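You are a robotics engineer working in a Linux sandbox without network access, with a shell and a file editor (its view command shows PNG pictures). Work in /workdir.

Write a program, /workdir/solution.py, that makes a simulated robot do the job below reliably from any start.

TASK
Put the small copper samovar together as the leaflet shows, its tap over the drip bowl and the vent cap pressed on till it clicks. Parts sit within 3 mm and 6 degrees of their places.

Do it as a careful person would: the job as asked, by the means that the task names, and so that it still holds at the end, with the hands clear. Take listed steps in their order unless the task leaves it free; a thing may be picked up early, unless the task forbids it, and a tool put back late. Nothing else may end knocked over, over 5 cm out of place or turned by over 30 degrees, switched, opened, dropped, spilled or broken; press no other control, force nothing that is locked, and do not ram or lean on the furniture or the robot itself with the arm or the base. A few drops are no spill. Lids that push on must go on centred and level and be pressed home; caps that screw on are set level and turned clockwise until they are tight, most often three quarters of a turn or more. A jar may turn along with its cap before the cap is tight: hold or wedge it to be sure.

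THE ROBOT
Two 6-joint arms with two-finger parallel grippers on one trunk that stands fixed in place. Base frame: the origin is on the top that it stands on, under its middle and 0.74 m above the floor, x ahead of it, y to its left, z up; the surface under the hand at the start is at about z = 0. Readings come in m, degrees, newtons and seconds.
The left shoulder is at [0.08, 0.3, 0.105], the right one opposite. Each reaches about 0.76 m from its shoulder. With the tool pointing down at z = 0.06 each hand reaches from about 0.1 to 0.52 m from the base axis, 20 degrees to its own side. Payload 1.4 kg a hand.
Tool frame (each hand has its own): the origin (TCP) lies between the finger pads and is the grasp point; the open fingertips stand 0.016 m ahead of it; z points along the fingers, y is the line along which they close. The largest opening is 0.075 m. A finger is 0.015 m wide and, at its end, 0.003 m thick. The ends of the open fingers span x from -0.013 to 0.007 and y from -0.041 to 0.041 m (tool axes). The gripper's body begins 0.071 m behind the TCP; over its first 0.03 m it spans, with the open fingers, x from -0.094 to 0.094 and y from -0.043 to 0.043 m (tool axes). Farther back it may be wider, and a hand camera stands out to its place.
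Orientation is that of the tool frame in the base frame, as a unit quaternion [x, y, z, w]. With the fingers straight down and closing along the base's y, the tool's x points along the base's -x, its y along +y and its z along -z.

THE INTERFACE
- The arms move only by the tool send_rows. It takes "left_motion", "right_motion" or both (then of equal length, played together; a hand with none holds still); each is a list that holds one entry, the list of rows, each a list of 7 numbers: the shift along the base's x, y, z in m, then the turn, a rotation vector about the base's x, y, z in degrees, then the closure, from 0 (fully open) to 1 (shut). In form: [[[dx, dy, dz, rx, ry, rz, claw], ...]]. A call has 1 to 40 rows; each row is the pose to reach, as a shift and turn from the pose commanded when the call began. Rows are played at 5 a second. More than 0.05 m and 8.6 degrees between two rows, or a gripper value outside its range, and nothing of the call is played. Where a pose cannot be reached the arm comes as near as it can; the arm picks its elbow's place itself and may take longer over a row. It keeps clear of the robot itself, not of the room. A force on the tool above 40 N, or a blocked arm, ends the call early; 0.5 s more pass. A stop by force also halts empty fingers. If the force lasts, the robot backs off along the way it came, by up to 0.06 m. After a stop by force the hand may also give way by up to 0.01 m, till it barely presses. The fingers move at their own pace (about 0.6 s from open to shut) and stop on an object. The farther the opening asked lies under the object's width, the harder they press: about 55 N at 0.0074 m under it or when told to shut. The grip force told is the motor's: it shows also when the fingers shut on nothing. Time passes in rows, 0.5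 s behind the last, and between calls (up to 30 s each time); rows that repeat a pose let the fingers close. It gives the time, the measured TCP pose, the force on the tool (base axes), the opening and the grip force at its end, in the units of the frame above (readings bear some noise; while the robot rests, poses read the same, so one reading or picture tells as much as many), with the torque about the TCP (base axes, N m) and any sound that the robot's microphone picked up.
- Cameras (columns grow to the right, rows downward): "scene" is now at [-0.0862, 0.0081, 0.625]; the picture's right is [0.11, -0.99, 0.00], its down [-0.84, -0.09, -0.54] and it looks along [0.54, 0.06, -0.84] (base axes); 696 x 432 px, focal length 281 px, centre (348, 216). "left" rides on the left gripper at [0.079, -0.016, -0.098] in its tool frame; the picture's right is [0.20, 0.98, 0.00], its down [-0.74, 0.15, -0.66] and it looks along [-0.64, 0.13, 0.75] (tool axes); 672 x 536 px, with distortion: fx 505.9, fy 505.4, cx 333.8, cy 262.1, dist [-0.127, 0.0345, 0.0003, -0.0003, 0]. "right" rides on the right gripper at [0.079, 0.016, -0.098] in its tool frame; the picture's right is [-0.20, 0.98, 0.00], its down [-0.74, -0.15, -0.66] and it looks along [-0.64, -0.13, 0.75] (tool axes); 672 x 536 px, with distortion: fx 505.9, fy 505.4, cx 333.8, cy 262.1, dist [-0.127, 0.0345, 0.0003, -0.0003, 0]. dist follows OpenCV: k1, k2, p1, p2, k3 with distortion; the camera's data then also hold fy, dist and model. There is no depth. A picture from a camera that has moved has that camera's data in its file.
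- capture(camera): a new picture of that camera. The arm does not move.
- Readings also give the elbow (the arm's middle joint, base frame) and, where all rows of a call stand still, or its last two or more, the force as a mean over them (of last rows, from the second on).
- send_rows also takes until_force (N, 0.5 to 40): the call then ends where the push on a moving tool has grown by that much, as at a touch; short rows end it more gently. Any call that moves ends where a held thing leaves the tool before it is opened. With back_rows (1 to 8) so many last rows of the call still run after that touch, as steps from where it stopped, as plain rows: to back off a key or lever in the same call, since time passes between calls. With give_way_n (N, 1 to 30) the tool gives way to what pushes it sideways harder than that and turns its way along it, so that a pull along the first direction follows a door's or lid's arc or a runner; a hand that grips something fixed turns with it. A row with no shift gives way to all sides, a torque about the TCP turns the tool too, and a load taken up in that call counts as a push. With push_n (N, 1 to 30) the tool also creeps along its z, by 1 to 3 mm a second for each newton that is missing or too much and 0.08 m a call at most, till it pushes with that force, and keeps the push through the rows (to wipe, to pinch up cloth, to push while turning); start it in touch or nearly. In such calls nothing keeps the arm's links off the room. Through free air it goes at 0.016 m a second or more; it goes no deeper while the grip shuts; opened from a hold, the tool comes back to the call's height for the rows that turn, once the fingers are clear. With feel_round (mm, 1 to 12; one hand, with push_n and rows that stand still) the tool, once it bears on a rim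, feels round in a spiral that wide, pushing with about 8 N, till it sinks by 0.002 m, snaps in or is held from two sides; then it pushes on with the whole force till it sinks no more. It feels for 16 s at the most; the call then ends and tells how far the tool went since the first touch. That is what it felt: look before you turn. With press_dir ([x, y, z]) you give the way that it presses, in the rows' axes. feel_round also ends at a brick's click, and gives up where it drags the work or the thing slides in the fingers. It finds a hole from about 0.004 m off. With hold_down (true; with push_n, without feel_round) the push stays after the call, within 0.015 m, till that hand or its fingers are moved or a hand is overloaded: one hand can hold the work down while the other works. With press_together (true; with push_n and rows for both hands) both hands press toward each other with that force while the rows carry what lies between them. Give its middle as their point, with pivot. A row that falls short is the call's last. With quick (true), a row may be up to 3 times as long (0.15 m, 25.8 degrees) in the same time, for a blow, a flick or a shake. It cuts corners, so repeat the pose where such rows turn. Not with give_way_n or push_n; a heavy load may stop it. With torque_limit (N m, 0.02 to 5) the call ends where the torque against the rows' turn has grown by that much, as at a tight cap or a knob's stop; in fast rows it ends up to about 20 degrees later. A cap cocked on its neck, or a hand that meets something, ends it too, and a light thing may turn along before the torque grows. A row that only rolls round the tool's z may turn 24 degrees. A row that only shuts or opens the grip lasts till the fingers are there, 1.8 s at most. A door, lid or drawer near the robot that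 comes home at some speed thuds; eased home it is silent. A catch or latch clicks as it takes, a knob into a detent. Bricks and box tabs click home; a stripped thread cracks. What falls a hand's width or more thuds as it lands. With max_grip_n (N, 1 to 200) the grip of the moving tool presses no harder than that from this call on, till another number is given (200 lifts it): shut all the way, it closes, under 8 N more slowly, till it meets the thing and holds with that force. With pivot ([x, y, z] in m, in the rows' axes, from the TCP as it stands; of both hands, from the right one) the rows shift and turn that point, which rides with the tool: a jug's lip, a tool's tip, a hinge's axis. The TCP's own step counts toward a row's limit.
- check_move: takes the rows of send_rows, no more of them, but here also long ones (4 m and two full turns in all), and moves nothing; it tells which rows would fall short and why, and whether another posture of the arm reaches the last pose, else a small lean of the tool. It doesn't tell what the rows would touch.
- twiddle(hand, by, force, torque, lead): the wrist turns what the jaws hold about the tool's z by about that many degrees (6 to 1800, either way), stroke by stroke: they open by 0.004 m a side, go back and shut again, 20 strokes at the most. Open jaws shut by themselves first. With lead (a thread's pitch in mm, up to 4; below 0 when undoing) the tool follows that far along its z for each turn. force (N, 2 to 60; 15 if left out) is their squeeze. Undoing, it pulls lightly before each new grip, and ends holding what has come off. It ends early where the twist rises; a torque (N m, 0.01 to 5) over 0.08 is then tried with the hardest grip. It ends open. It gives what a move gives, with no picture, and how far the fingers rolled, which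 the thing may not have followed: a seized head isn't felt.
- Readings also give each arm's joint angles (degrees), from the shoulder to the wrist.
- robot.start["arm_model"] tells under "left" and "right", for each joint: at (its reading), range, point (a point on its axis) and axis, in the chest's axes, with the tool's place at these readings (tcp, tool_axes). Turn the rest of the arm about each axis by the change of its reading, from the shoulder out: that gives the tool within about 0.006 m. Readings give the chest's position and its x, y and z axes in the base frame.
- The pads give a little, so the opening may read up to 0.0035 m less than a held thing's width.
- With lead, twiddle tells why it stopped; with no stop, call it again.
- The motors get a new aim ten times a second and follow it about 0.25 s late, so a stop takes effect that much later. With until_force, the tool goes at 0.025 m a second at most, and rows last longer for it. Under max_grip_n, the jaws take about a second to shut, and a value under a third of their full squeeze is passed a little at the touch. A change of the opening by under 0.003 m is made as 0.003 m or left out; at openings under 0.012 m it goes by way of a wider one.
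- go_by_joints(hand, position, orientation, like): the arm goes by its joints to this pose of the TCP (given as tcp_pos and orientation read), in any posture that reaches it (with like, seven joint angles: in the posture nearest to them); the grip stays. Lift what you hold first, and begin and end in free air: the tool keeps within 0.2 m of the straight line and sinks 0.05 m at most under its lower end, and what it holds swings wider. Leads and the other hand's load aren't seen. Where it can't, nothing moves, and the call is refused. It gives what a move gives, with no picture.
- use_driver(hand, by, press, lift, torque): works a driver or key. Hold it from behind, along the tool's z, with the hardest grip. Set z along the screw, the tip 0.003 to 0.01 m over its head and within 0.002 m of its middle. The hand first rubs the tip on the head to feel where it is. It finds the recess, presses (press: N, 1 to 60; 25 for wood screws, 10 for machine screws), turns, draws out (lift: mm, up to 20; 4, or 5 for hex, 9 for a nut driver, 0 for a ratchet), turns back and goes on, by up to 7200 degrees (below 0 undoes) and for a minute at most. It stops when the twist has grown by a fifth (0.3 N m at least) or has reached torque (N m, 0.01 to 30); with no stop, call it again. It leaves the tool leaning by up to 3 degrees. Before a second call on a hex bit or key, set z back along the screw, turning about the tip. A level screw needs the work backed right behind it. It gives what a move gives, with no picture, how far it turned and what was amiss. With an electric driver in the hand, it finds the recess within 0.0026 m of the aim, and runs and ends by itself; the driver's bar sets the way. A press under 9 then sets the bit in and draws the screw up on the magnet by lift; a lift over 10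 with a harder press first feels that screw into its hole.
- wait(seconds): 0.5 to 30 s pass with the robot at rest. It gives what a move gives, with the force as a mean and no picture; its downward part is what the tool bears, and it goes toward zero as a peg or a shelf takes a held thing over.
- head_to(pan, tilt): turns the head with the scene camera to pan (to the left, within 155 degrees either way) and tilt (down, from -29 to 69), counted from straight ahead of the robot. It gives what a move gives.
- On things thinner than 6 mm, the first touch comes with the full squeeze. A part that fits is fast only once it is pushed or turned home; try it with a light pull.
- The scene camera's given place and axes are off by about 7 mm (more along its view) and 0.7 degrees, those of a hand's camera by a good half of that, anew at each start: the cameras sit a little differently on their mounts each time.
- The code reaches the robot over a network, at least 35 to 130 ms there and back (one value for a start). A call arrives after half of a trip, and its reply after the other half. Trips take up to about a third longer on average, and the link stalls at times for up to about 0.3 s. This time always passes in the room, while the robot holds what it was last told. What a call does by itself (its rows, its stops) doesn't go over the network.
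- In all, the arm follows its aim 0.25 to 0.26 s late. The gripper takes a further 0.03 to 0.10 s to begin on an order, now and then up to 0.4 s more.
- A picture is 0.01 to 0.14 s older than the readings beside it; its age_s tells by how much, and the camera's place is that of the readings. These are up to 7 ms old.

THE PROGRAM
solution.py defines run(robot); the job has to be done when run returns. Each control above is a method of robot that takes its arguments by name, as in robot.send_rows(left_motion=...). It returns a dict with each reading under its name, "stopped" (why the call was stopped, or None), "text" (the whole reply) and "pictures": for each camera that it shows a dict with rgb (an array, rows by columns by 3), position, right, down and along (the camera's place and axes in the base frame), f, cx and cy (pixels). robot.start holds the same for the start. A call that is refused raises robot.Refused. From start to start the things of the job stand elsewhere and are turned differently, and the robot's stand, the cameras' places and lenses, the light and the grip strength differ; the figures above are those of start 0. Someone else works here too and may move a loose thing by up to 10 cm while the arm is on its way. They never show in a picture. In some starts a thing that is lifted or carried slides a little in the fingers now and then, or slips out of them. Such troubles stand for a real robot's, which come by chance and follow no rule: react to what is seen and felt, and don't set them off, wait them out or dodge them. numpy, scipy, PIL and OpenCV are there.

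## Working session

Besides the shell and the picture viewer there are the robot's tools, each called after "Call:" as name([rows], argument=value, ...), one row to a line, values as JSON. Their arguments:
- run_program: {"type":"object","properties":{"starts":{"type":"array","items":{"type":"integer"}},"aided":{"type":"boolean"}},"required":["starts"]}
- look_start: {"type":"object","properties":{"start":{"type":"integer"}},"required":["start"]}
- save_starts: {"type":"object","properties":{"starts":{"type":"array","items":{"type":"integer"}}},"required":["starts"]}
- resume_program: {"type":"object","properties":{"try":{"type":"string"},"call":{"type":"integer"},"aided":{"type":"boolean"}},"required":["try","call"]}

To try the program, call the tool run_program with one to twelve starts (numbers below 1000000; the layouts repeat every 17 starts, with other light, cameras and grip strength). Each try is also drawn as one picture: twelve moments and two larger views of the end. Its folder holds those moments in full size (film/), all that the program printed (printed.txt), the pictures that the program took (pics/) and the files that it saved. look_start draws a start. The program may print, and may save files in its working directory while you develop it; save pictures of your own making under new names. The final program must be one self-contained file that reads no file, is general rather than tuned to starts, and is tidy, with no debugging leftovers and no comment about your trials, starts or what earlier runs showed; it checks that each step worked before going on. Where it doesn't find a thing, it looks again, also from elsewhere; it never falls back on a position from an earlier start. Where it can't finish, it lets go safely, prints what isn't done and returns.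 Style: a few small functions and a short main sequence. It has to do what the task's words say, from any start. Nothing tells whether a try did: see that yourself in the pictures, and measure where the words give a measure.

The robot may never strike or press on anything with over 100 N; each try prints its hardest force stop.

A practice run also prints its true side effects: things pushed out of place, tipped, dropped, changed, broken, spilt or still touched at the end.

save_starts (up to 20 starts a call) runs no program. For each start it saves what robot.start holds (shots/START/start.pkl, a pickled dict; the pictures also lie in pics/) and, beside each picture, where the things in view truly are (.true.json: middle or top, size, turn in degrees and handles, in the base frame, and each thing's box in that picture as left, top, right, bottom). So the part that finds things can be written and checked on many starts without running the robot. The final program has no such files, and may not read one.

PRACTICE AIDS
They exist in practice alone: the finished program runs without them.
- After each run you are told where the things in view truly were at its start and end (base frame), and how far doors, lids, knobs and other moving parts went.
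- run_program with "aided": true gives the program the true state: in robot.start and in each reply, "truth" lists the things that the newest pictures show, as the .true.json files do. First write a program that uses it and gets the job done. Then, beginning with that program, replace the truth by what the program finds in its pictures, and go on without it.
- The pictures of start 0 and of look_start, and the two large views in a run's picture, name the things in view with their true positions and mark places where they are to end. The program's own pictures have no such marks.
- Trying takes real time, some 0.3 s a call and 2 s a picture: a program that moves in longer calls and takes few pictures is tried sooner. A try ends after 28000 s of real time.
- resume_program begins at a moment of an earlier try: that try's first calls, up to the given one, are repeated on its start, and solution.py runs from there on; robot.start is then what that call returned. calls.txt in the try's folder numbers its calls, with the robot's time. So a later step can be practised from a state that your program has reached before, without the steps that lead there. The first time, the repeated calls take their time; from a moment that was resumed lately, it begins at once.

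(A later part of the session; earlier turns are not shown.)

```bash
cd /workdir; cat src/4_survey.py src/4_z_arm.py src/5_belief.py
```

```text
# ---------------------------------------------------------------- searching by colour

CELL = 2.5 * MM
GRID = np.stack(np.meshgrid(np.arange(-.02, .64, CELL), np.arange(-.75, .75, CELL), [0.], indexing='ij'), -1)[:, :, 0]
TRAY_SIZE, TRAY_SHADE, TABLE_REACH = np.array([.33, .62]), np.array([-.8, -.51, -.54]), .53


def ramp(value, zero, one):
    return np.clip((value - zero) / (one - zero), 0, 1)


class Survey:
    """The tints in an eye's last picture, laid out over the table."""

    def __init__(self, eye, tray=None):
        self.view, self.back = eye.view, inv(eye.camera(eye.error))
        logs = np.log(cv2.GaussianBlur(self.view.rgb, (0, 0), .6) + 8)
        ground = self.lay_out(logs, 12 * MM)
        self.tray = self.find_tray(ground) if tray is None else tray
        local = apply(inv(self.tray), GRID)[..., :2]
        self.on_table = (local[..., 0] < .21) & (abs(local[..., 1]) < TABLE_REACH)
        shade = (abs(local) < TRAY_SIZE / 2).all(-1)[..., None] * TRAY_SHADE
        ground = (ground - shade)[self.on_table & (ground[..., 0] > 0)]
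        r, g, b = np.float32(logs - np.median(ground if len(ground) else logs[0], 0)).transpose(2, 0, 1)
        bright, warm, green = (r + g + b) / 3, r - b, g - (r + b) / 2
        plain = ramp(green, .1, .05)
        self.tints = {'warm': ramp(warm, .25, .5), 'brass': ramp(warm, .15, .4) * ramp(green, .08, .14),
                      'blue': plain * ramp(warm, -.2, -.4),
                      'pale': plain * ramp(warm, -.02, -.08) * ramp(bright, -1.1, -.65),
                      'dark': plain * ramp(abs(warm), .2, .1) * ramp(bright, -.35, -.6)}

    def lay_out(self, image, height):
        seen = apply(self.back, GRID.reshape(-1, 3) + [0, 0, height])
        px = np.where(self.view.shows(seen)[:, None], self.view.project(seen), -9).reshape(len(GRID), -1, 2)
        return cv2.remap(image, np.float32(px), None, cv2.INTER_LINEAR)

    @staticmethod
    def find_tray(ground):
        ground = ground - np.median(ground[ground[..., 0] > 0], 0)
        green = cv2.morphologyEx(np.uint8(ground[..., 1:].min(-1) - ground[..., 0] > .13), cv2.MORPH_OPEN, np.ones((7, 7)))
        count, labels, stats, _ = cv2.connectedComponentsWithStats(green)
        if count < 2:
            raise Trouble('the tray is nowhere to be seen')
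        middle, _, angle = cv2.minAreaRect(np.int32(np.argwhere(labels == 1 + stats[1:, 4].argmax())))
        return pose(GRID[0, 0] + CELL * np.r_[middle, 0]) @ turn(Z, ((angle + 45) % 90 - 45) * DEG)

    def cover(self, points, radii, tints=None):
        """Leaves balls of those radii round the points out of the search for those tints, or for all."""
        seen, mask = apply(self.back, points), np.ones(self.view.size[::-1], np.uint8)
        sizes = radii * self.view.f[0] * norm(seen, axis=1) / np.maximum(seen[:, 2], .05) ** 2
        for px, size in zip(self.view.project(seen)[seen[:, 2] > .05], sizes[seen[:, 2] > .05]):
            cv2.circle(mask, (round(px[0]), round(px[1])), int(size + 1), 0, -1)
        for tint in tints or self.tints:
            self.tints[tint] *= mask

    def blobs(self, part, count):
        """The best places for the part by its tint: how well each stands out, and where it is."""
        tint, radius, height = part.mark
        plan = self.lay_out(self.tints[tint], height + TRAY_FLOOR / 2)
        near, far = (cv2.GaussianBlur(plan, (0, 0), k * radius / CELL) for k in (.55, 1.1))
        score = 2 * (near - far)
        peaks = (score >= cv2.dilate(score, np.ones((int(radius / CELL) * 2 + 1,) * 2)))
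        peaks &= self.on_table & (score > .2)
        return [(score[peaks][k], GRID[peaks][k]) for k in np.argsort(-score[peaks])[:count]]

    def tinted(self, part, T):
        """How much of the part's tint shows where it would be at T (camera frame)."""
        tint, radius, height = part.mark
        disc = np.vstack([ring(r, radius / 4) * r for r in radius * np.array([.25, .55, .85])])
        px = self.view.project(apply(T, np.array([0, 0, height])) + disc @ self.back[:3, :3].T)
        return cv2.remap(self.tints[tint], np.float32(px[None]), None, cv2.INTER_LINEAR).mean()


# ---------------------------------------------------------------- the robot

LOW, HIGH = np.array([[-148, -88, 28, -88, -75, -118], [148, 118, 175, 88, 75, 118]]) * DEG
FINGER = [(12.7, -6, 5.9, .1, 2.8), (-14.3, -26.9, 6, .1, 7.5), (-49, -57.4, 7, 5.7, 21.2), (-71, -75, 8, 2, 24)]
TRUNK = [Lathe([(0, 0), (55, 0), (55, 20), (35, 70), (0, 70)]), *tube(30, (0, 0, 0), (-150, 0, 600))]
PEDESTAL = [Lathe([(0, 0), (55, 0), (55, 150), (0, 150)]), box((-40, 40), (-105, 105), (0, 12))]


def finger_solids(gap):
    """Both fingers in the tool frame; FINGER lists cross sections as z, x from and to, y from and to."""
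    return [Block([(x, side * (y + gap / MM / 2), z) for z, *span in sections for x in span[:2] for y in span[2:]])
            for side in (1, -1) for sections in (FINGER[:2], FINGER[1:])]


def hand_balls(gap, side):
    """Centres and radii of balls that fill the fingers, and with some margin the gripper and its camera."""
    balls = [(x, y, -91, 31, 0) for x in (-76, -40, -4) for y in (-42, 0, 42)]
    balls += [(-44, 0, -125, 45, 0), (-44, 0, -166, 45, 0), (25, 0, -115, 24, 0), (55, 8 * side, -108, 24, 0),
              (82, 16 * side, -103, 27, 0)]
    for x, z, r in ((-26, -22, 7), (-38, -34, 11), (-50, -44, 11), (-63, -53, 12), (-82, -62, 17)):
        balls += [(x, way * r, z, r, way) for way in (1, -1)]
    for z in (14, 9, 3, -4, -13, -24, -38, -54):
        x0, x1, y0, y1 = (np.interp(-z, [-s[0] for s in FINGER], [s[k] for s in FINGER]) for k in range(1, 5))
        r = (y1 - y0) / 2
        balls += [(x, way * (y0 + r), z, r, way) for x in np.linspace(x0 + r, x1 - r, 4) for way in (1, -1)]
    balls = np.array(balls)
    return balls[:, :3] * MM + np.multiply.outer(gap, balls[:, 4:] * [0, .5, 0]), balls[:, 3] * MM


def rates(function, error):
    """How the pose that the function gives twists with each entry of the error."""
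    return twist(inv(function(error)) @ function(error + 1e-6 * np.eye(len(error)))).T / 1e-6


class Head:
    """The scene camera, and how far it lies from its given place."""

    def __init__(self, robot):
        self.robot, self.error, self.doubt = robot, np.zeros(6), spread(np.r_[5, 5, 9], .6)

    def picture(self):
        self.view = View(self.robot.capture(camera='scene')['pictures']['scene'])

    def camera(self, error):
        return self.view.T @ nudge(error)


class Arm:
    """An arm with its gripper and camera.

    Its error holds the joints' zero offsets and twists of the tool (a drift that changes with the posture), of the
    camera's mount and of the arm's stand.
    """
    DRIFT = spread(.5, .12)

    def __init__(self, robot, name):
        self.robot, self.name, self.side = robot, name, -1 if name == 'left' else 1
        self.base = shift(*robot.start['arm_model'][name]['point'][0][:2])
        self.error = np.zeros(24)
        self.doubt = block_diag(np.diag(np.r_[1.2, .8, .8, 3.5, 1.5, 2] * DEG) ** 2, self.DRIFT,
                                spread(np.r_[4, 4, 5], .3), spread(np.r_[8, 4, 4], np.r_[.4, .8, .4]))
        self.sounds = ''
        self.note(robot.start)
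        self.aim, self.gap, self.load, self.span, self.way_out = self.reading, WIDEST, None, 0, None
        self.mount = inv(self.reading) @ View(robot.start['pictures'][name]).T
        self.q_seen = self.q

    def note(self, reply):
        self.reply, self.opening = reply, reply[self.name + '_opening']
        self.sounds += str(reply.get('heard') or '')
        self.reading = pose(reply[self.name + '_tcp_pos'],
                            Rotation.from_quat(reply[self.name + '_orientation']).as_matrix())
        self.q = self.solve(self.reading)

    def frames(self, q):
        """The poses of the upper arm, the forearm, the wrist and the tool."""
        upper = self.base @ turn(Z, q[..., 0]) @ shift(.02, 0, .105) @ turn(Y, q[..., 1])
        fore = upper @ shift(z=.264) @ turn(Y, q[..., 2])
        wrist = fore @ shift(-.06, 0, .245) @ turn(Y, q[..., 3])
        return upper, fore, wrist, wrist @ shift(z=.074) @ turn(X, q[..., 4]) @ turn(Z, q[..., 5]) @ shift(.044, 0, .1663)

    def solve(self, T):
        """The joint angles for a tool pose; where it is too far off, the elbow comes out below its range."""
        W = inv(self.base) @ T @ shift(-.044, 0, -.1663)
        yaw = np.arctan2(W[..., 1, 3], W[..., 0, 3])
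        W = turn(Z, -yaw) @ W
        lean = np.arctan2(W[..., 0, 2], W[..., 2, 2]) % (2 * np.pi)
        r, z = W[..., 0, 3] - .02 - .074 * np.sin(lean), W[..., 2, 3] - .105 - .074 * np.cos(lean)
        upper, fore = .264, np.hypot(.06, .245)
        bend = np.arccos(np.clip((r * r + z * z - upper ** 2 - fore ** 2) / (2 * upper * fore), -1, 1))
        shoulder = np.arctan2(r, z) - np.arctan2(fore * np.sin(bend), upper + fore * np.cos(bend))
        elbow = bend + np.arctan2(.06, .245)
        return np.stack([yaw, shoulder, elbow, lean - shoulder - elbow, -np.arcsin(np.clip(W[..., 1, 2], -1, 1)),
                         np.arctan2(W[..., 1, 0], W[..., 1, 1])], -1)

    def tool(self, error=None, q=None):
        """Where the tool truly is."""
        error, q = self.error if error is None else error, self.q if q is None else q
        stand = self.base @ nudge(error[..., 18:]) @ inv(self.base)
        return stand @ self.frames(q + error[..., :6])[3] @ nudge(error[..., 6:12])

    where = tool

    def joints(self, T):
        """The joint readings at which the tool truly is at T."""
        stand = self.base @ nudge(self.error[18:]) @ inv(self.base)
        return self.solve(inv(stand) @ T @ inv(nudge(self.error[6:12]))) - self.error[:6]

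    def camera(self, error):
        return self.tool(error) @ self.mount @ nudge(error[..., 12:18])

    def picture(self):
        self.view = View(self.robot.capture(camera=self.name)['pictures'][self.name])
        self.q = self.solve(pose(self.reading[:3, 3], (self.view.T @ inv(self.mount))[:3, :3]))

    def balls(self, q, gap):
        """Centres and radii of balls round the hand and the links, and the hand's distance from the upper arm."""
        upper, fore, wrist, _ = self.frames(q + self.error[:6])
        centres, radii = hand_balls(gap, self.side)
        centres = apply(self.tool(q=q), centres)
        local = apply(inv(upper), centres)
        local[..., 2] -= np.clip(local[..., 2], 0, .264)
        links = [apply(fore, np.array([[0, 0, 0], [-.04, 0, .06], [-.06, 0, .12], [-.06, 0, .18], [-.06, 0, .245]])),
                 apply(wrist, np.array([[.04, 0, .074]])), apply(upper, np.array([[0, 0, .15], [0, 0, .21]]))]
        return (np.concatenate([centres, *links], -2), np.r_[radii, [.05] * 8],
                (norm(local, axis=-1) - radii).min(-1) - .05)

    def play(self, poses, rest=1, **options):
        """Sends the tool through poses as the readings count them."""
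        claw = float(np.clip(1 - self.gap / WIDEST, 0, 1))
        poses = [*poses, *[poses[-1]] * rest]
        for first in range(0, len(poses), 20):
            part = np.array(poses[first:first + 20])
            rows = np.c_[part[:, :3, 3] - self.aim[:3, 3], twist(part @ inv(self.aim))[:, 3:] / DEG, [claw] * len(part)]
            try:
                self.note(self.robot.send_rows(**{self.name + '_motion': [rows.tolist()]}, **options))
            except self.robot.Refused as refusal:
                raise Trouble(refusal)
            self.aim = part[-1]
            if self.reply['stopped']:
                self.aim = self.reading
                raise Trouble(self.reply['stopped'])
            if 'out of reach' in self.reply['text'] and norm((self.aim - self.reading)[:3, 3]) > .02:
                self.aim = self.reading
                raise Trouble(f'the {self.name} arm fell short')

    def swing(self, *postures):
        """Goes straight in the joints from one posture to the next."""
        if norm((self.aim - self.reading)[:3, 3]) > 9 * MM:
            self.aim = self.reading
        poses, last = [], self.solve(self.aim)
        for q in postures:
            way = self.frames(np.linspace(last, q, 50))[3]
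            steps = twist(inv(way[:-1]) @ way[1:])
            rows = int(49 * max(norm(steps[:, :3], axis=1).max() / .04, norm(steps[:, 3:], axis=1).max() / .13)) + 1
            poses += [*self.frames(np.linspace(last, q, rows + 1)[1:])[3], way[-1]]
            last = q
        self.play(poses, rest=2)

    def steer(self, T, step=.02, **options):
        """Takes the tool straight to where it truly is at T, allowing for how far it now lags its aim."""
        want = self.frames(self.joints(T))[3]
        way = np.r_[want[:3, 3] - self.reading[:3, 3], twist(want @ inv(self.frames(self.q)[3]))[3:]]
        rows = int(max(norm(way[:3]) / step, norm(way[3:]) / .1)) + 1
        moves = nudge(np.linspace(0 * way, way, rows + 1)[1:])
        self.play(pose(self.aim[:3, 3] + moves[:, :3, 3], moves[:, :3, :3] @ self.aim[:3, :3]), **options)

    def move(self, way, **options):
        self.steer(pose(way) @ self.tool(), **options)

    def withdraw(self):
        """Leaves a tight place in a straight line."""
        T, self.way_out = self.way_out, None
        if T is not None:
            self.steer(T, step=.015)

    def holds(self):
        return abs(self.opening + 1.5 * MM - self.span) < 3.5 * MM

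    def grip(self, gap, **options):
        self.gap = gap
        self.play([self.aim], rest=2, **options)


# ---------------------------------------------------------------- knowing where things are

class Belief:
    """A Kalman filter over the cameras' errors and the parts' poses."""
    FOUND, GONE = .4, .25

    def __init__(self, eyes, parts):
        self.eyes, self.parts = eyes, parts
        self.cov = block_diag(*[member.doubt for member in eyes + parts])
        first = 0
        for member in eyes + parts:
            member.slot = slice(first, first + len(member.doubt))
            first = member.slot.stop

    def select(self, member):
        return np.eye(len(self.cov))[member.slot]

    def sway(self, thing):
        """How the pose of a tool or a part twists with the state."""
        if isinstance(thing, Arm):
            return rates(thing.tool, thing.error) @ self.select(thing)
        return self.select(thing) + (adjoint(inv(thing.T)) @ self.sway(thing.base) if thing.base else 0)

    def loosen(self, part, cov):
        self.cov[part.slot, part.slot] += cov

    def forget(self, part, T, cov, base=None):
        part.T, part.base, self.cov[part.slot], self.cov[:, part.slot] = T, base, 0, 0
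        self.loosen(part, cov)

    def restate(self, part, T, H):
        F = np.eye(len(self.cov))
        F[part.slot] = H
        part.T, self.cov = T, F @ self.cov @ F.T

    def spot(self, eye, part, seen, cov):
        """The part lies loose at seen in the camera's frame, give or take cov."""
        H = adjoint(inv(seen)) @ rates(eye.camera, eye.error) @ self.select(eye)
        self.restate(part, eye.camera(eye.error) @ seen, H)
        self.loosen(part, cov)
        part.base = None

    def rebase(self, part, base):
        T = inv(base.where()) @ part.where() if base else part.where()
        self.restate(part, T, self.sway(part) - (adjoint(inv(T)) @ self.sway(base) if base else 0))
        part.base = base

    def correct(self, H, before, after, miss):
        """Takes in that H times the state, with covariance before, came out at miss with covariance after."""
        gain = self.cov @ H.T @ inv(before)
        self.cov -= gain @ (before - after) @ gain.T
        self.cov = (self.cov + self.cov.T) / 2
        step = gain @ miss
        for eye in self.eyes:
            eye.error += step[eye.slot]
        for part in self.parts:
            if part.T is not None:
                part.T = part.T @ nudge(step[part.slot])

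    def assume(self, part, points, axis, level, mm):
        """Those points of the part lie at that level along an axis of its base, unless the pictures speak against it."""
        across = part.T[axis, :3] + 0 * points
        H, miss = np.c_[across, np.cross(points, across)] @ self.select(part), level - apply(part.T, points)[:, axis]
        S = H @ self.cov @ H.T + np.eye(len(points)) * (mm * MM) ** 2
        if fits := miss @ inv(S) @ miss < 25:
            self.correct(H, S, 0 * S, miss)
        return fits

    def wander(self, arm):
        """The drift is lost, little by little, as the posture changes."""
        kept = np.exp(-norm(arm.q - arm.q_seen) / (40 * DEG))
        drift = slice(arm.slot.start + 6, arm.slot.start + 12)
        arm.q_seen = arm.q
        arm.error[6:12] *= kept
        self.cov[drift] *= kept
        self.cov[:, drift] *= kept
        self.cov[drift, drift] += (1 - kept ** 2) * arm.DRIFT

    def expect(self, eye, part):
        """The part's pose in the camera's frame, how that twists with the state, and its covariance."""
        guess = inv(eye.camera(eye.error)) @ part.where()
        H = self.sway(part) - adjoint(inv(guess)) @ rates(eye.camera, eye.error) @ self.select(eye)
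        depth = np.r_[apply(guess, part.middle)[0] @ guess[:3, :3], 0, 0, 0] * .1 * MM / part.radius
        about = adjoint(pose(part.middle))
        blur = np.outer(depth, depth) + about @ spread(.12, .15 * MM / part.radius / DEG) @ about.T
        return guess, H, H @ self.cov @ H.T + blur

    def screens(self, eye, part):
        """What may hide the part from that camera."""
        back = inv(eye.camera(eye.error))
        screens = []
        if isinstance(eye, Arm):
            screens.append((finger_solids(eye.opening) + [box((-95, 28), (-90, 90), (-72, -90))], back @ eye.tool()))
        ray = apply(back @ part.where(), part.middle)[0]
        for other in self.parts:
            if other is not part and other.known:
                at = back @ other.where()
                middle = apply(at, other.middle)[0]
                nearest = ray * np.clip(middle @ ray / (ray @ ray), 0, 1)
                if norm(middle - nearest) < 1.3 * (other.radius + part.radius):
                    screens.append((other.solids, at))
        return screens

    def see(self, eye, part, strays=(), turns=np.eye(4)[None]):
        """Fits the part to the eye's last picture.

        Only if it fits clearly better that way, it is taken to have turned by one of the turns, and the strays
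        (pairs of a part and a covariance) to have moved.
        """
        def stray():
            return sum(H[:, other.slot] @ cov @ H[:, other.slot].T for other, cov in strays)

        screens, (guess, H, S) = self.screens(eye, part), self.expect(eye, part)
        fit = eye.view.locate(part.solids, part.middle, guess, S, screens, tries=2)
        if strays:
            far = eye.view.locate(part.solids, part.middle, guess, S + stray(), screens, turns)
            if far.score > max(fit.score + .03, self.FOUND) and far.merit > fit.merit + 6 + 30 * tilt_of(far.turn):
                fit = far
                self.restate(part, part.T @ fit.turn, adjoint(inv(fit.turn)) @ self.select(part))
                for other, cov in strays:
                    self.loosen(other, cov)
                guess, H, S = self.expect(eye, part)
        if fit.score > self.FOUND:
            self.correct(H, S, inv(fit.told + inv(S)), twist(inv(guess) @ fit.T))
            part.missed = False
            if strays and part.folds == 1:
                self.see_turn(eye, part, screens)
        elif fit.score < self.GONE and eye.view.share(part.solids, guess, screens) > .7:
            part.missed = True
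        return fit.score > self.FOUND

    def see_turn(self, eye, part, screens):
        """A turn about its axis shows only in a part's handles and knobs, so these are tried by themselves."""
        other, margin = eye.view.facing(part.solids, self.expect(eye, part)[0], screens, np.arange(-24, 25, 2) * DEG)
        if margin > 8 and abs(yaw_of(other)) > 3 * DEG:
            self.restate(part, part.T @ other, adjoint(inv(other)) @ self.select(part))
            self.loosen(part, part.stray(0, 2, 0, 0))

    def see_fingers(self, arm):
        """The fingers show where the camera sits on the hand."""
        at = shift(z=-20 * MM)
        solids = [Block(apply(inv(at), block.corners) / MM) for block in finger_solids(arm.opening)]
        guess = inv(arm.mount @ nudge(arm.error[12:18])) @ at
        H = -adjoint(inv(guess)) @ self.select(arm)[12:18]
        S = H @ self.cov @ H.T + spread(.25, .3)
        fit = arm.view.locate(solids, np.zeros(3), guess, S, tries=8)
        if fit.score > self.FOUND:
            self.correct(H, S, inv(fit.told + inv(S)), twist(inv(guess) @ fit.T))
```

```bash
cd /workdir; cat src/6_plan.py src/7_eyes.py
```

```text
# ---------------------------------------------------------------- choosing grips and ways

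BACK, SHARES = 65 * MM, (1, .5)
REGRIP = 6.

# Indices: the share of the full way in and out that there is room for, the hand, the part's grip and its heading.
Choice = namedtuple('Choice', 'share hand grip heading')


class Planner:
    """Rates postures against everything that stands about."""

    def __init__(self, arms, parts):
        self.arms, self.parts, self.tray = arms, parts, None
        self.furniture = furniture()
        self.fixed = np.vstack([cloud(TRUNK, 8 * MM)] + [apply(arm.base, cloud(PEDESTAL, 8 * MM)) for arm in arms])

    def floor(self, points):
        """The height of the tray or the table there."""
        return TRAY_FLOOR * (abs((points[..., :2] - self.tray[:2, 3]) @ self.tray[:2, :2]) < (.16, .305)).all(-1)

    def obstacles(self, without=None, later=False, mover=None, berth=.03):
        """All that stands about; if later, also the parts that will have been put on before the one left out.

        For a moving arm, the other one counts too, with a berth round it.
        """
        points = [self.fixed, apply(self.tray, self.furniture)]
        gone = [p for p in self.parts if p is without or p.held or not p.known]
        points += [apply(p.where(), p.cloud) for p in self.parts if (p.parent if p.fast else p) not in gone]
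        if later:
            points += [apply(p.home(), p.cloud) for p in self.parts[:self.parts.index(without)] if not p.seated]
        for arm in self.arms:
            if mover and arm is not mover:
                centres, radii, _ = arm.balls(arm.q, arm.opening)
                points += [centres + np.outer(radii + berth, way) for way in unit(np.array([*np.ndindex(3, 3, 3)]) - 1.)]
                points += [apply(arm.load.where(), arm.load.cloud)] if arm.load not in (None, without) else []
        return cKDTree(np.vstack(points), balanced_tree=False)

    def room(self, arm, q, gap, tree, load=None):
        """How far the arm, and what it carries, keeps from everything in these postures, up to 30 mm."""
        centres, radii, room = arm.balls(q, gap)
        if load:
            centres = np.concatenate([centres, apply(arm.tool(q=q) @ load.T, load.sparse)], -2)
            radii = np.r_[radii, np.zeros(len(load.sparse))]
        room = np.minimum(room, (centres[..., 2] - self.floor(centres) - radii).min(-1))
        for group in (radii < .015, radii >= .015):
            near = tree.query(centres[..., group, :], eps=.1, distance_upper_bound=.03 + radii[group].max())[0]
            room = np.minimum(room, (near - radii[group]).min(-1))
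        return np.minimum(room, .03)

    def rate(self, arm, stations, gap, tree):
        """The cost of passing through each row of tool poses; infinite where one is out of reach or blocked."""
        q = arm.joints(stations)
        slack = np.minimum(q - LOW, HIGH - q).min((-1, -2))
        cost, reached = np.full(slack.shape, np.inf), (slack > 2 * DEG) & (np.ptp(q[..., 5], axis=-1) < 1)
        if reached.any():
            q = q[reached]
            room = self.room(arm, q, np.broadcast_to(gap, cost.shape)[reached, None], tree)
            sight = apply(stations[reached, 0], np.linspace((0, 0, 10 * MM), arm.mount[:3, 3], 20)[3:14])
            blind = tree.query(sight, distance_upper_bound=6 * MM)[0].min(-1) < 1
            price = (4 * MM / np.maximum(room, 1e-4)).mean(-1) + 5 * DEG / slack[reached] + 3 * blind
            price += q[:, 0, 4] ** 2 + .2 * q[:, 0, 5] ** 2
            cost[reached] = np.where(room.min(-1) > 1.2 * MM, price, np.inf)
        return cost

    @staticmethod
    def rise(part, T, share=1):
        """How far the part goes straight up from T before it may travel."""
        near_home = norm((T - part.home())[:2, 3]) < 15 * MM
        return max(part.entry + 20 * MM if near_home else 0, share * (60 * MM - T[2, 3]), 25 * MM)

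    def rate_grips(self, arm, tools, rise, gap, tree, back=BACK):
        """The cost of coming along the fingers to these tool poses and lifting from there, or the reverse."""
        tools = tools[..., None, :, :]
        stations = [tools @ shift(z=-back * np.array([0, .25, .6, 1])), shift(z=rise * np.array([.4, 1])) @ tools]
        return self.rate(arm, np.concatenate(stations, -3), gap, tree)

    def rate_pose(self, part, T, tree, gaps, share=1):
        """The cost of each hand and grip for the part at T."""
        rise = self.rise(part, T, share)
        return np.array([self.rate_grips(arm, T @ part.grips, rise, gaps, tree, share * BACK) for arm in self.arms])

    @staticmethod
    def own_fit(part):
        """What each grip costs for the part's own shape."""
        centres, radii = hand_balls(part.gaps[:, None], 0)
        way = part.grips[..., None, :, :] @ shift(z=-BACK * np.array([0, .15, .3, .6]))
        room = (cKDTree(part.cloud).query(apply(way, centres), distance_upper_bound=.05)[0] - radii).min((-1, -2))
        cost = 2 * MM / np.clip(room, 2 * MM, 1) + part.awkward[:, None] + 2 * (part.widths > part.widths[6])
        return np.where((room > .3 * MM) & (part.widths > 0), cost, np.inf)

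    def spots(self, part, tree):
        """Free places to put the part down, spread over the middle of the table, and which turns of it fit there."""
        def room(T, points):
            points = apply(T, np.r_[points, points + [0, 0, .035]])
            return np.minimum(tree.query(points, eps=.1, distance_upper_bound=.04)[0].min(-1), .04)

        grid = np.array([shift(x, y, self.floor(np.r_[x, y]))
                         for x in np.arange(.16, .51, .02) for y in np.arange(-.44, .45, .02)
                         if abs(y - self.tray[1, 3]) < .45])
        free = room(grid, cloud(part.solids[:1], 12 * MM)) - .02 * norm(grid[:, :2, 3] - (.3, 0), axis=1)
        spots = []
        for T in grid[np.argsort(-free)][:(free > 8 * MM).sum()]:
            if len(spots) < 20 and all(norm(T[:2, 3] - other[:2, 3]) > .07 for other in spots):
                spots.append(T)
        spots = np.reshape(spots, (-1, 1, 4, 4))
        if tilt_of(part.where()) > 45 * DEG:
            spots = np.r_[spots[:10], (spots[:4] @ part.sides[::3]).reshape(-1, 1, 4, 4)]
        steady = (tilt_of(spots) < 1) | (np.arange(len(TURNS)) % (len(TURNS) // part.folds) == 0)
        return spots @ TURNS, steady & (room(spots @ TURNS, part.sparse) > 12 * MM)

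    def straight_home(self, part, tree):
        """What it costs to take the part home with each hand and grip."""
        cost = self.rate_pose(part, part.home(), tree, part.widths + LET_GO)
        return np.tile(cost.reshape(2, len(part.grips), part.folds, -1).min(2), part.folds) + self.own_fit(part)

    def by_spots(self, part, tree):
        """What it costs to get the part home by way of spots: for each hand and grip, and from each of the spots."""
        fit, value, (spots, free) = self.own_fit(part), self.straight_home(part, tree), self.spots(part, tree)
        at = np.array([self.rate_pose(part, T, tree, part.gaps) for T in spots[:, 0]])
        at = np.stack([np.roll(at, -k, -1) for k in range(len(HEADINGS))], 1)
        at[~free] = np.inf
        for _ in range(2):
            rest = (at + value).min((2, 3, 4)) + REGRIP
            roundabout = (at + rest[..., None, None, None]).min((0, 1)) + fit
            value = np.minimum(value, roundabout)
        return roundabout, spots, np.where(free, np.minimum(rest, 1e3), np.inf)

    def rate_pick(self, part, later=False):
        """The cost of each Choice for the part where it is."""
        tree = self.obstacles(part, later=later)
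        return np.array([self.rate_pose(part, part.T, tree, part.gaps, share) + 4 * (share < 1) for share in SHARES])

    def in_the_way(self, part, due):
        """Whether the part lies loose on the samovar, or will be much harder to take once a wide part is on."""
        if part.seated or norm((part.T - part.home())[:3, 3]) < 15 * MM:
            return not part.seated
        if due.radius < .08:
            return False
        now, later = ((self.rate_pick(part, later) + self.own_fit(part)).min() for later in (False, True))
        return later > now + 2

    def choose_grip(self, part, keep=None):
        """How to take the part; the Choice to keep is favoured."""
        now, later = self.rate_pick(part) + part.failed, self.obstacles(part, later=True)
        if keep:
            now[keep] -= 1
        total = now + (self.straight_home(part, later) if self.is_due(part) else np.inf)
        if total.min() > REGRIP + 3:
            total = np.minimum(total, now + self.by_spots(part, later)[0])
        if np.isinf(total.min()):
            raise Trouble(f'no grip reaches the {part.name}')
        return Choice(*np.unravel_index(total.argmin(), total.shape))

    def is_due(self, part):
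        return all(other.done for other in self.parts[:self.parts.index(part)])

    def choose_push(self, part):
        """The hand, and its pose from the part's home, with which the ends of the shut fingers rest on the part."""
        heading, pitch = (grid.ravel() for grid in np.meshgrid(np.arange(-45, 46, 5) * DEG, np.arange(10, 41, 5) * DEG))
        pushes = pose(2 * part.middle) @ turn(Z, heading) @ turn(Y, np.pi - pitch) @ shift(-4 * MM, 0, -13 * MM)
        stations = (part.home() @ pushes)[:, None] @ shift(z=-BACK * np.array([0, .3, .6, 1]))
        cost = np.array([self.rate(arm, stations, 0., self.obstacles(part)) for arm in self.arms])
        cost += (heading ** 2 + pitch ** 2) / (20 * DEG) ** 2
        if np.isinf(cost.min()):
            raise Trouble(f'no hand can press on the {part.name}')
        hand, push = np.unravel_index(cost.argmin(), cost.shape)
        return self.arms[hand], pushes[push]

    def choose_place(self, part, anywhere):
        """Where to take the held part: home, as a turn from its seat, or else to a spot."""
        arm, tree, home = part.base, self.obstacles(part, later=True), part.home()
        gap = arm.span + LET_GO
        cost = self.rate_grips(arm, home @ part.turns @ inv(part.T), self.rise(part, home), gap, tree)
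        if self.is_due(part) and np.isfinite(cost.min()) and not anywhere:
            return part.turns[cost.argmin()], None
        _, spots, rest = self.by_spots(part, tree)
        cost = self.rate_grips(arm, shift(z=4 * MM) @ spots @ inv(part.T), 51 * MM, gap, tree) + rest
        if np.isinf(cost.min()):
            raise Trouble(f'there is no place to put the {part.name} down')
        return None, spots[np.unravel_index(cost.argmin(), cost.shape)]

    def route(self, arm, goal):
        """Postures that lead the arm to the goal posture through free air."""
        tree, rng = self.obstacles(mover=arm), np.random.default_rng(0)
        gap, ends = max(arm.gap, arm.opening), np.array([arm.q, goal])
        tight = self.room(arm, ends, gap, tree, arm.load)

        def free(q):
            along = norm(arm.tool(q=q)[:, None, :3, 3] - arm.tool(q=ends)[:, :3, 3], axis=-1)
            need = np.minimum((np.minimum(.7 * tight, tight - MM) + .2 * along).min(1), 25 * MM)
            return self.room(arm, q, gap, tree, arm.load) > need

        raised = np.vstack([np.linspace(*ends, 3) + np.array([0, -1, .3, 0, 0, 0]) * k * DEG for k in (6, 14, 28)])
        for count in (0, 30, 120):
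            extra = ends[0] + rng.random((count, 1)) * (ends[1] - ends[0])
            extra = np.r_[raised, extra + rng.normal(0, (.3, .4, .4, .4, .15, .2), (count, 6))]
            extra = np.clip(extra, LOW + .05, HIGH - .05)
            nodes = np.r_[ends, extra[free(extra)]]
            length = norm((nodes[:, None] - nodes) * (2, 2, 1.5, 1, 1, .7), axis=-1) + .1
            for _ in range(count + 30):
                total, before = dijkstra(length, indices=1, return_predecessors=True)
                if np.isinf(total[0]):
                    break
                path = [0]
                while path[-1] != 1:
                    path.append(before[path[-1]])
                blocked = [(a, b) for a, b in zip(path, path[1:])
                           if not free(np.linspace(nodes[a], nodes[b], int(length[a, b] / .04) + 2)).all()]
                if not blocked:
                    return nodes[path[1:]]
                for a, b in blocked:
                    length[a, b] = length[b, a] = np.inf
        raise Trouble(f'the {arm.name} arm finds no free way')


# ---------------------------------------------------------------- moving about and looking

ASIDE, RAISED = np.array([(80, 8, 70, 75, 0, 0), (10, -35, 85, 75, 0, 0)]) * DEG


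class Watch:
    """Moves the arms through free air and keeps track of the parts."""

    def __init__(self, robot):
        self.robot, self.head, self.arms = robot, Head(robot), [Arm(robot, 'left'), Arm(robot, 'right')]
        self.parts, self.chance = samovar(), np.random.default_rng(0)
        self.foot = self.parts[0]
        self.belief, self.planner = Belief([self.head, *self.arms], self.parts), Planner(self.arms, self.parts)

    @staticmethod
    def parking(arm, posture=ASIDE):
        return posture * (-arm.side, 1, 1, 1, 1, 1)

    def go(self, arm, q):
        arm.withdraw()
        if abs(arm.q - q).max() > 3 * DEG:
            arm.swing(*self.planner.route(arm, q))

    def park(self, but=None, posture=ASIDE):
        for arm in self.arms:
            if arm is not but and not arm.load:
                self.go(arm, self.parking(arm, posture))

    def travel(self, arm, q):
        self.park(but=arm)
        self.go(arm, q)

    def make_out(self, eye, part):
        """Finds how a part lies of which only the place is roughly known."""
        (guess, _, S), screens = self.belief.expect(eye, part), self.belief.screens(eye, part)
        if part.folds > 1:
            fit, lying = (eye.view.locate(part.solids, part.middle, guess, S, screens, turns, tries=8)
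                          for turns in (part.rests, part.sides))
            fit, other, margin = lying if lying.merit > fit.merit + 2 else fit, shift(), np.inf
        else:
            fit = eye.view.locate(part.solids[:1], part.middle, guess, S, screens, tries=6)
            other, margin = eye.view.facing(part.solids, fit.T, screens) if fit.score > .45 else (None, 0)
        part.flat = False
        part.sure = (fit.score > .45 and margin > 4 and eye.view.share(part.solids, fit.T, screens) > .7
                     and Survey(eye, self.planner.tray).tinted(part, fit.T) > .25)
        if part.sure:
            self.belief.spot(eye, part, fit.T @ other, part.stray(5, 5, 5, 4))
        return part.sure

    def see(self, eye, part, keen):
        """Fits a part to the last picture; if keen, also where it may have slid, been pushed or tipped."""
        if part.held:
            pads = inv(part.T) @ shift(z=8 * MM)
            slide = adjoint(pads) @ spread(np.r_[3, .3, 3], np.r_[1, 4, 1]) @ adjoint(pads).T + part.stray(0, 3, 0, 0)
            turns = pads @ turn(Y, np.array([0, 7, -7, 15, -15, 25, -25]) * DEG) @ inv(pads)
            return self.belief.see(eye, part, [(part, slide)], turns)
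        if not part.sure and not self.make_out(eye, part):
            return False
        if not part.flat:
            seen = self.belief.see(eye, part, [(part, part.stray(4, 6, 4, 5))] * keen, part.leans)
        elif part.seated:
            strays = [(self.foot, self.foot.stray(3, 2, 0, 0)), (part, part.stray(0, 3, 0, 0))]
            seen = self.belief.see(eye, part, strays * keen)
        else:
            seen = self.belief.see(eye, part, [(part, part.stray(6, 8, 0, 0))] * keen)
        if seen and not part.flat and not part.base:
            floor = self.planner.floor(part.T[:, 3])
            if tilt_of(part.T) < 4 * DEG:
                part.flat = self.belief.assume(part, .1 * ring(0, 1), Z, floor, .8)
            elif tilt_of(part.T) > 60 * DEG:
                self.belief.assume(part, part.middle[None], Z, floor + part.lying, .5)
        return seen

    @staticmethod
    def in_view(arm, part):
        points = apply(inv(arm.camera(arm.error)) @ part.where(), part.sparse)
        return (arm.view.shows(points) & (points[:, 2] < .45)).mean()

    def in_sight(self, arm, part):
        """Whether enough of the part should show in the hand's last picture."""
        return arm.view.share(part.solids, self.belief.expect(arm, part)[0], self.belief.screens(arm, part)) > .6

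    def look(self, arm, *keen):
        """Takes a picture and fits the parts that it shows, the best known first. Gives those that were found."""
        arm.picture()
        self.belief.wander(arm)
        shown = [part for part in self.parts if part.known
                 and (part in keen or part is arm.load or self.in_view(arm, part) > (.5 if part.sure else .9))]
        shown.sort(key=lambda part: np.trace(self.belief.expect(arm, part)[2][:3, :3]) / part.radius)
        return [part for part in shown if self.see(arm, part, part in keen)]

    def viewpoints(self, arm, target, radius, count):
        """Postures from which the hand's camera sees a ball: a near one, then others as unlike as can be.

        Close views from above are taken if there are enough of them.
        """
        tree, screens = self.planner.obstacles(mover=arm), self.planner.obstacles(mover=arm, berth=0)
        draws = self.chance.uniform((-1, 0, -1.4, .19, .1), (1, 1.2, 1.4, .37, .4), (3600, 5))
        swing, pitch, roll, far, aside = draws.T
        way, close, far = target - arm.base[:3, 3], (far < .28) & (pitch < .8), far + .6 * radius
        R = turn(Z, np.arctan2(way[1], way[0]) + swing) @ turn(Y, np.pi - pitch) @ turn(Z, roll)
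        aimed = arm.mount @ shift(0, -np.minimum(aside * far, .48 * far - .7 * radius), far)
        tools = pose(target) @ R @ pose(-aimed[:, :3, 3])
        ray = unit((tools @ arm.mount)[:, None, :3, 3] - target)
        clear = screens.query(target + ray * np.linspace(radius + .02, .18, 14)[:, None], distance_upper_bound=.007)
        q = arm.joints(tools)
        good = (np.minimum(q - LOW, HIGH - q).min(1) > 6 * DEG) & (tools[:, 2, 3] > .1) & np.isinf(clear[0]).all(1)
        good[good] = self.planner.room(arm, q[good], WIDEST + .04, tree) >= .03
        q = q[good & close if (good & close).sum() >= 15 else good]
        chosen = list(norm(q - arm.q, axis=1).argsort()[:min(count, 1)])
        while len(chosen) < min(count, len(q)):
            chosen.append(norm(q[:, None] - q[chosen], axis=-1).min(1).argmax())
        return q[chosen]

    def visit(self, target, radius, count):
        """Takes each free hand, the nearer first, to that many viewpoints."""
        for arm in sorted(self.arms, key=lambda arm: norm(arm.tool()[:3, 3] - target)):
            if not arm.load:
                self.park(but=arm)
                for q in self.viewpoints(arm, target, radius, count):
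                    self.go(arm, q)
                    yield arm

    def inspect(self, part, *also):
        """Looks at the part from one side after another until it is seen. Gives all that are then seen."""
        for arm in self.visit(*part.bounds(), 2):
            if part in (seen := self.look(arm, part, *also)):
                return seen
        return []

    def guess(self, eye, parts):
        """Gives each of the parts, the largest first, the likeliest place in the last picture that is still free."""
        survey, greys = Survey(eye, self.planner.tray), ('pale', 'dark', 'blue')
        survey.cover(self.planner.fixed, 18 * MM, greys)
        for arm in self.arms:
            survey.cover(apply(arm.frames(arm.q)[0], np.linspace((0, 0, 0), (0, 0, .26), 9)), .07, greys)
            if eye is self.head:
                survey.cover(*arm.balls(arm.q, arm.opening)[:2], greys)
        for part in self.parts:
            if part.known and part not in parts:
                survey.cover(apply(part.where(), part.cloud), 4 * MM)
        for part in sorted(reversed(parts), key=lambda part: -round(part.radius, 3)):
            self.lose(part)
            places = []
            for score, at in survey.blobs(part, 5):
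                if all(norm((at - decoy)[:2]) > 15 * MM for decoy in part.decoys):
                    T = survey.back @ shift(*at[:2], self.planner.floor(at))
                    if part.radius > .02:
                        cov = part.stray(part.mark[1] / MM / 5 + 1, 0, 3, .7) + spread(0, .01)
                        fit = eye.view.locate(part.solids[:1], part.middle, T, cov, tries=2)
                        score, T = score + 3 * fit.score, fit.T
                    places.append((score, T))
            if places:
                T = max(places, key=lambda place: place[0])[1]
                other = eye.view.facing(part.solids, T, [])[0] if part.folds == 1 else shift()
                self.belief.forget(part, upright(inv(survey.back) @ T @ other), part.stray(8, 3, 3, 2))
                survey.cover(apply(part.T, part.cloud), 6 * MM)

    def search(self, posture=ASIDE):
        """Looks over the table with the scene camera. The parts that are known show how that camera sits."""
        self.park(posture=posture)
        self.head.picture()
        for part in self.parts:
            if part.sure and not part.held and part.radius > .02:
                pushed = [(self.foot, self.foot.stray(30, 8, 0, 0))] if part.seated and part.radius > .05 else []
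                self.belief.see(self.head, part, pushed)
        if not any(part.seated for part in self.parts[1:]) and not any(arm.load for arm in self.arms):
            self.planner.tray = Survey(self.head).tray
        self.guess(self.head, [part for part in self.parts if not part.sure])

    def sweep(self, part):
        """Looks for the part over one place after another with the hands' cameras."""
        for x, y in product((.15, .5, .33), self.planner.tray[1, 3] + np.arange(-2, 3) * .2):
            if arm := next(self.visit(np.array([x, y, 0]), .07, 1), None):
                self.look(arm)
                yield self.guess(arm, [part])

    def find(self, part):
        """Takes one likely place after another, until a hand's camera sees the part there."""
        part.decoys = []
        if part.known and part.lying:
            self.belief.forget(part, pose(part.bounds()[0] - part.middle), part.stray(4, 3, 3, 2))
            part.sure = False
        for _ in chain([None], map(self.search, (ASIDE, RAISED, RAISED, ASIDE)), self.sweep(part)):
            if part.T is not None:
                if self.inspect(part):
                    return
                part.decoys += [part.where()[:3, 3]] * (not part.sure)
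                self.lose(part)
        raise Trouble(f'the {part.name} is nowhere to be seen')

    def lose(self, part):
        self.belief.forget(part, None, part.doubt)
        part.sure = part.missed = part.flat = False

    def keep_track(self):
        """Finds the loose parts that a picture did not show where they should be, so that no arm runs into them."""
        for part in self.parts[1:]:
            if part.missed and not part.base and not any(arm.load for arm in self.arms):
                with suppress(Trouble):
                    self.find(part)

    def get_ready(self):
        """Finds the parts; looks at the foot from several sides show how each arm lies off its readings."""
        for arm in self.arms:
            arm.swing(np.array([0, -18, 92, 76, 0, 0]) * DEG, self.parking(arm))
            arm.picture()
            self.belief.see_fingers(arm)
        self.robot.head_to(pan=0, tilt=58)
        self.search()
        if self.foot.T is None or not self.see(self.head, self.foot, True):
            self.find(self.foot)
        for arm in self.arms:
            for q in self.viewpoints(arm, *self.foot.bounds(), 5):
                with suppress(Trouble):
                    self.travel(arm, q)
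                    self.look(arm, self.foot)
        self.search()
        for part in self.parts:
            if not part.sure:
                with suppress(Trouble):
                    self.find(part)
        self.search()
```

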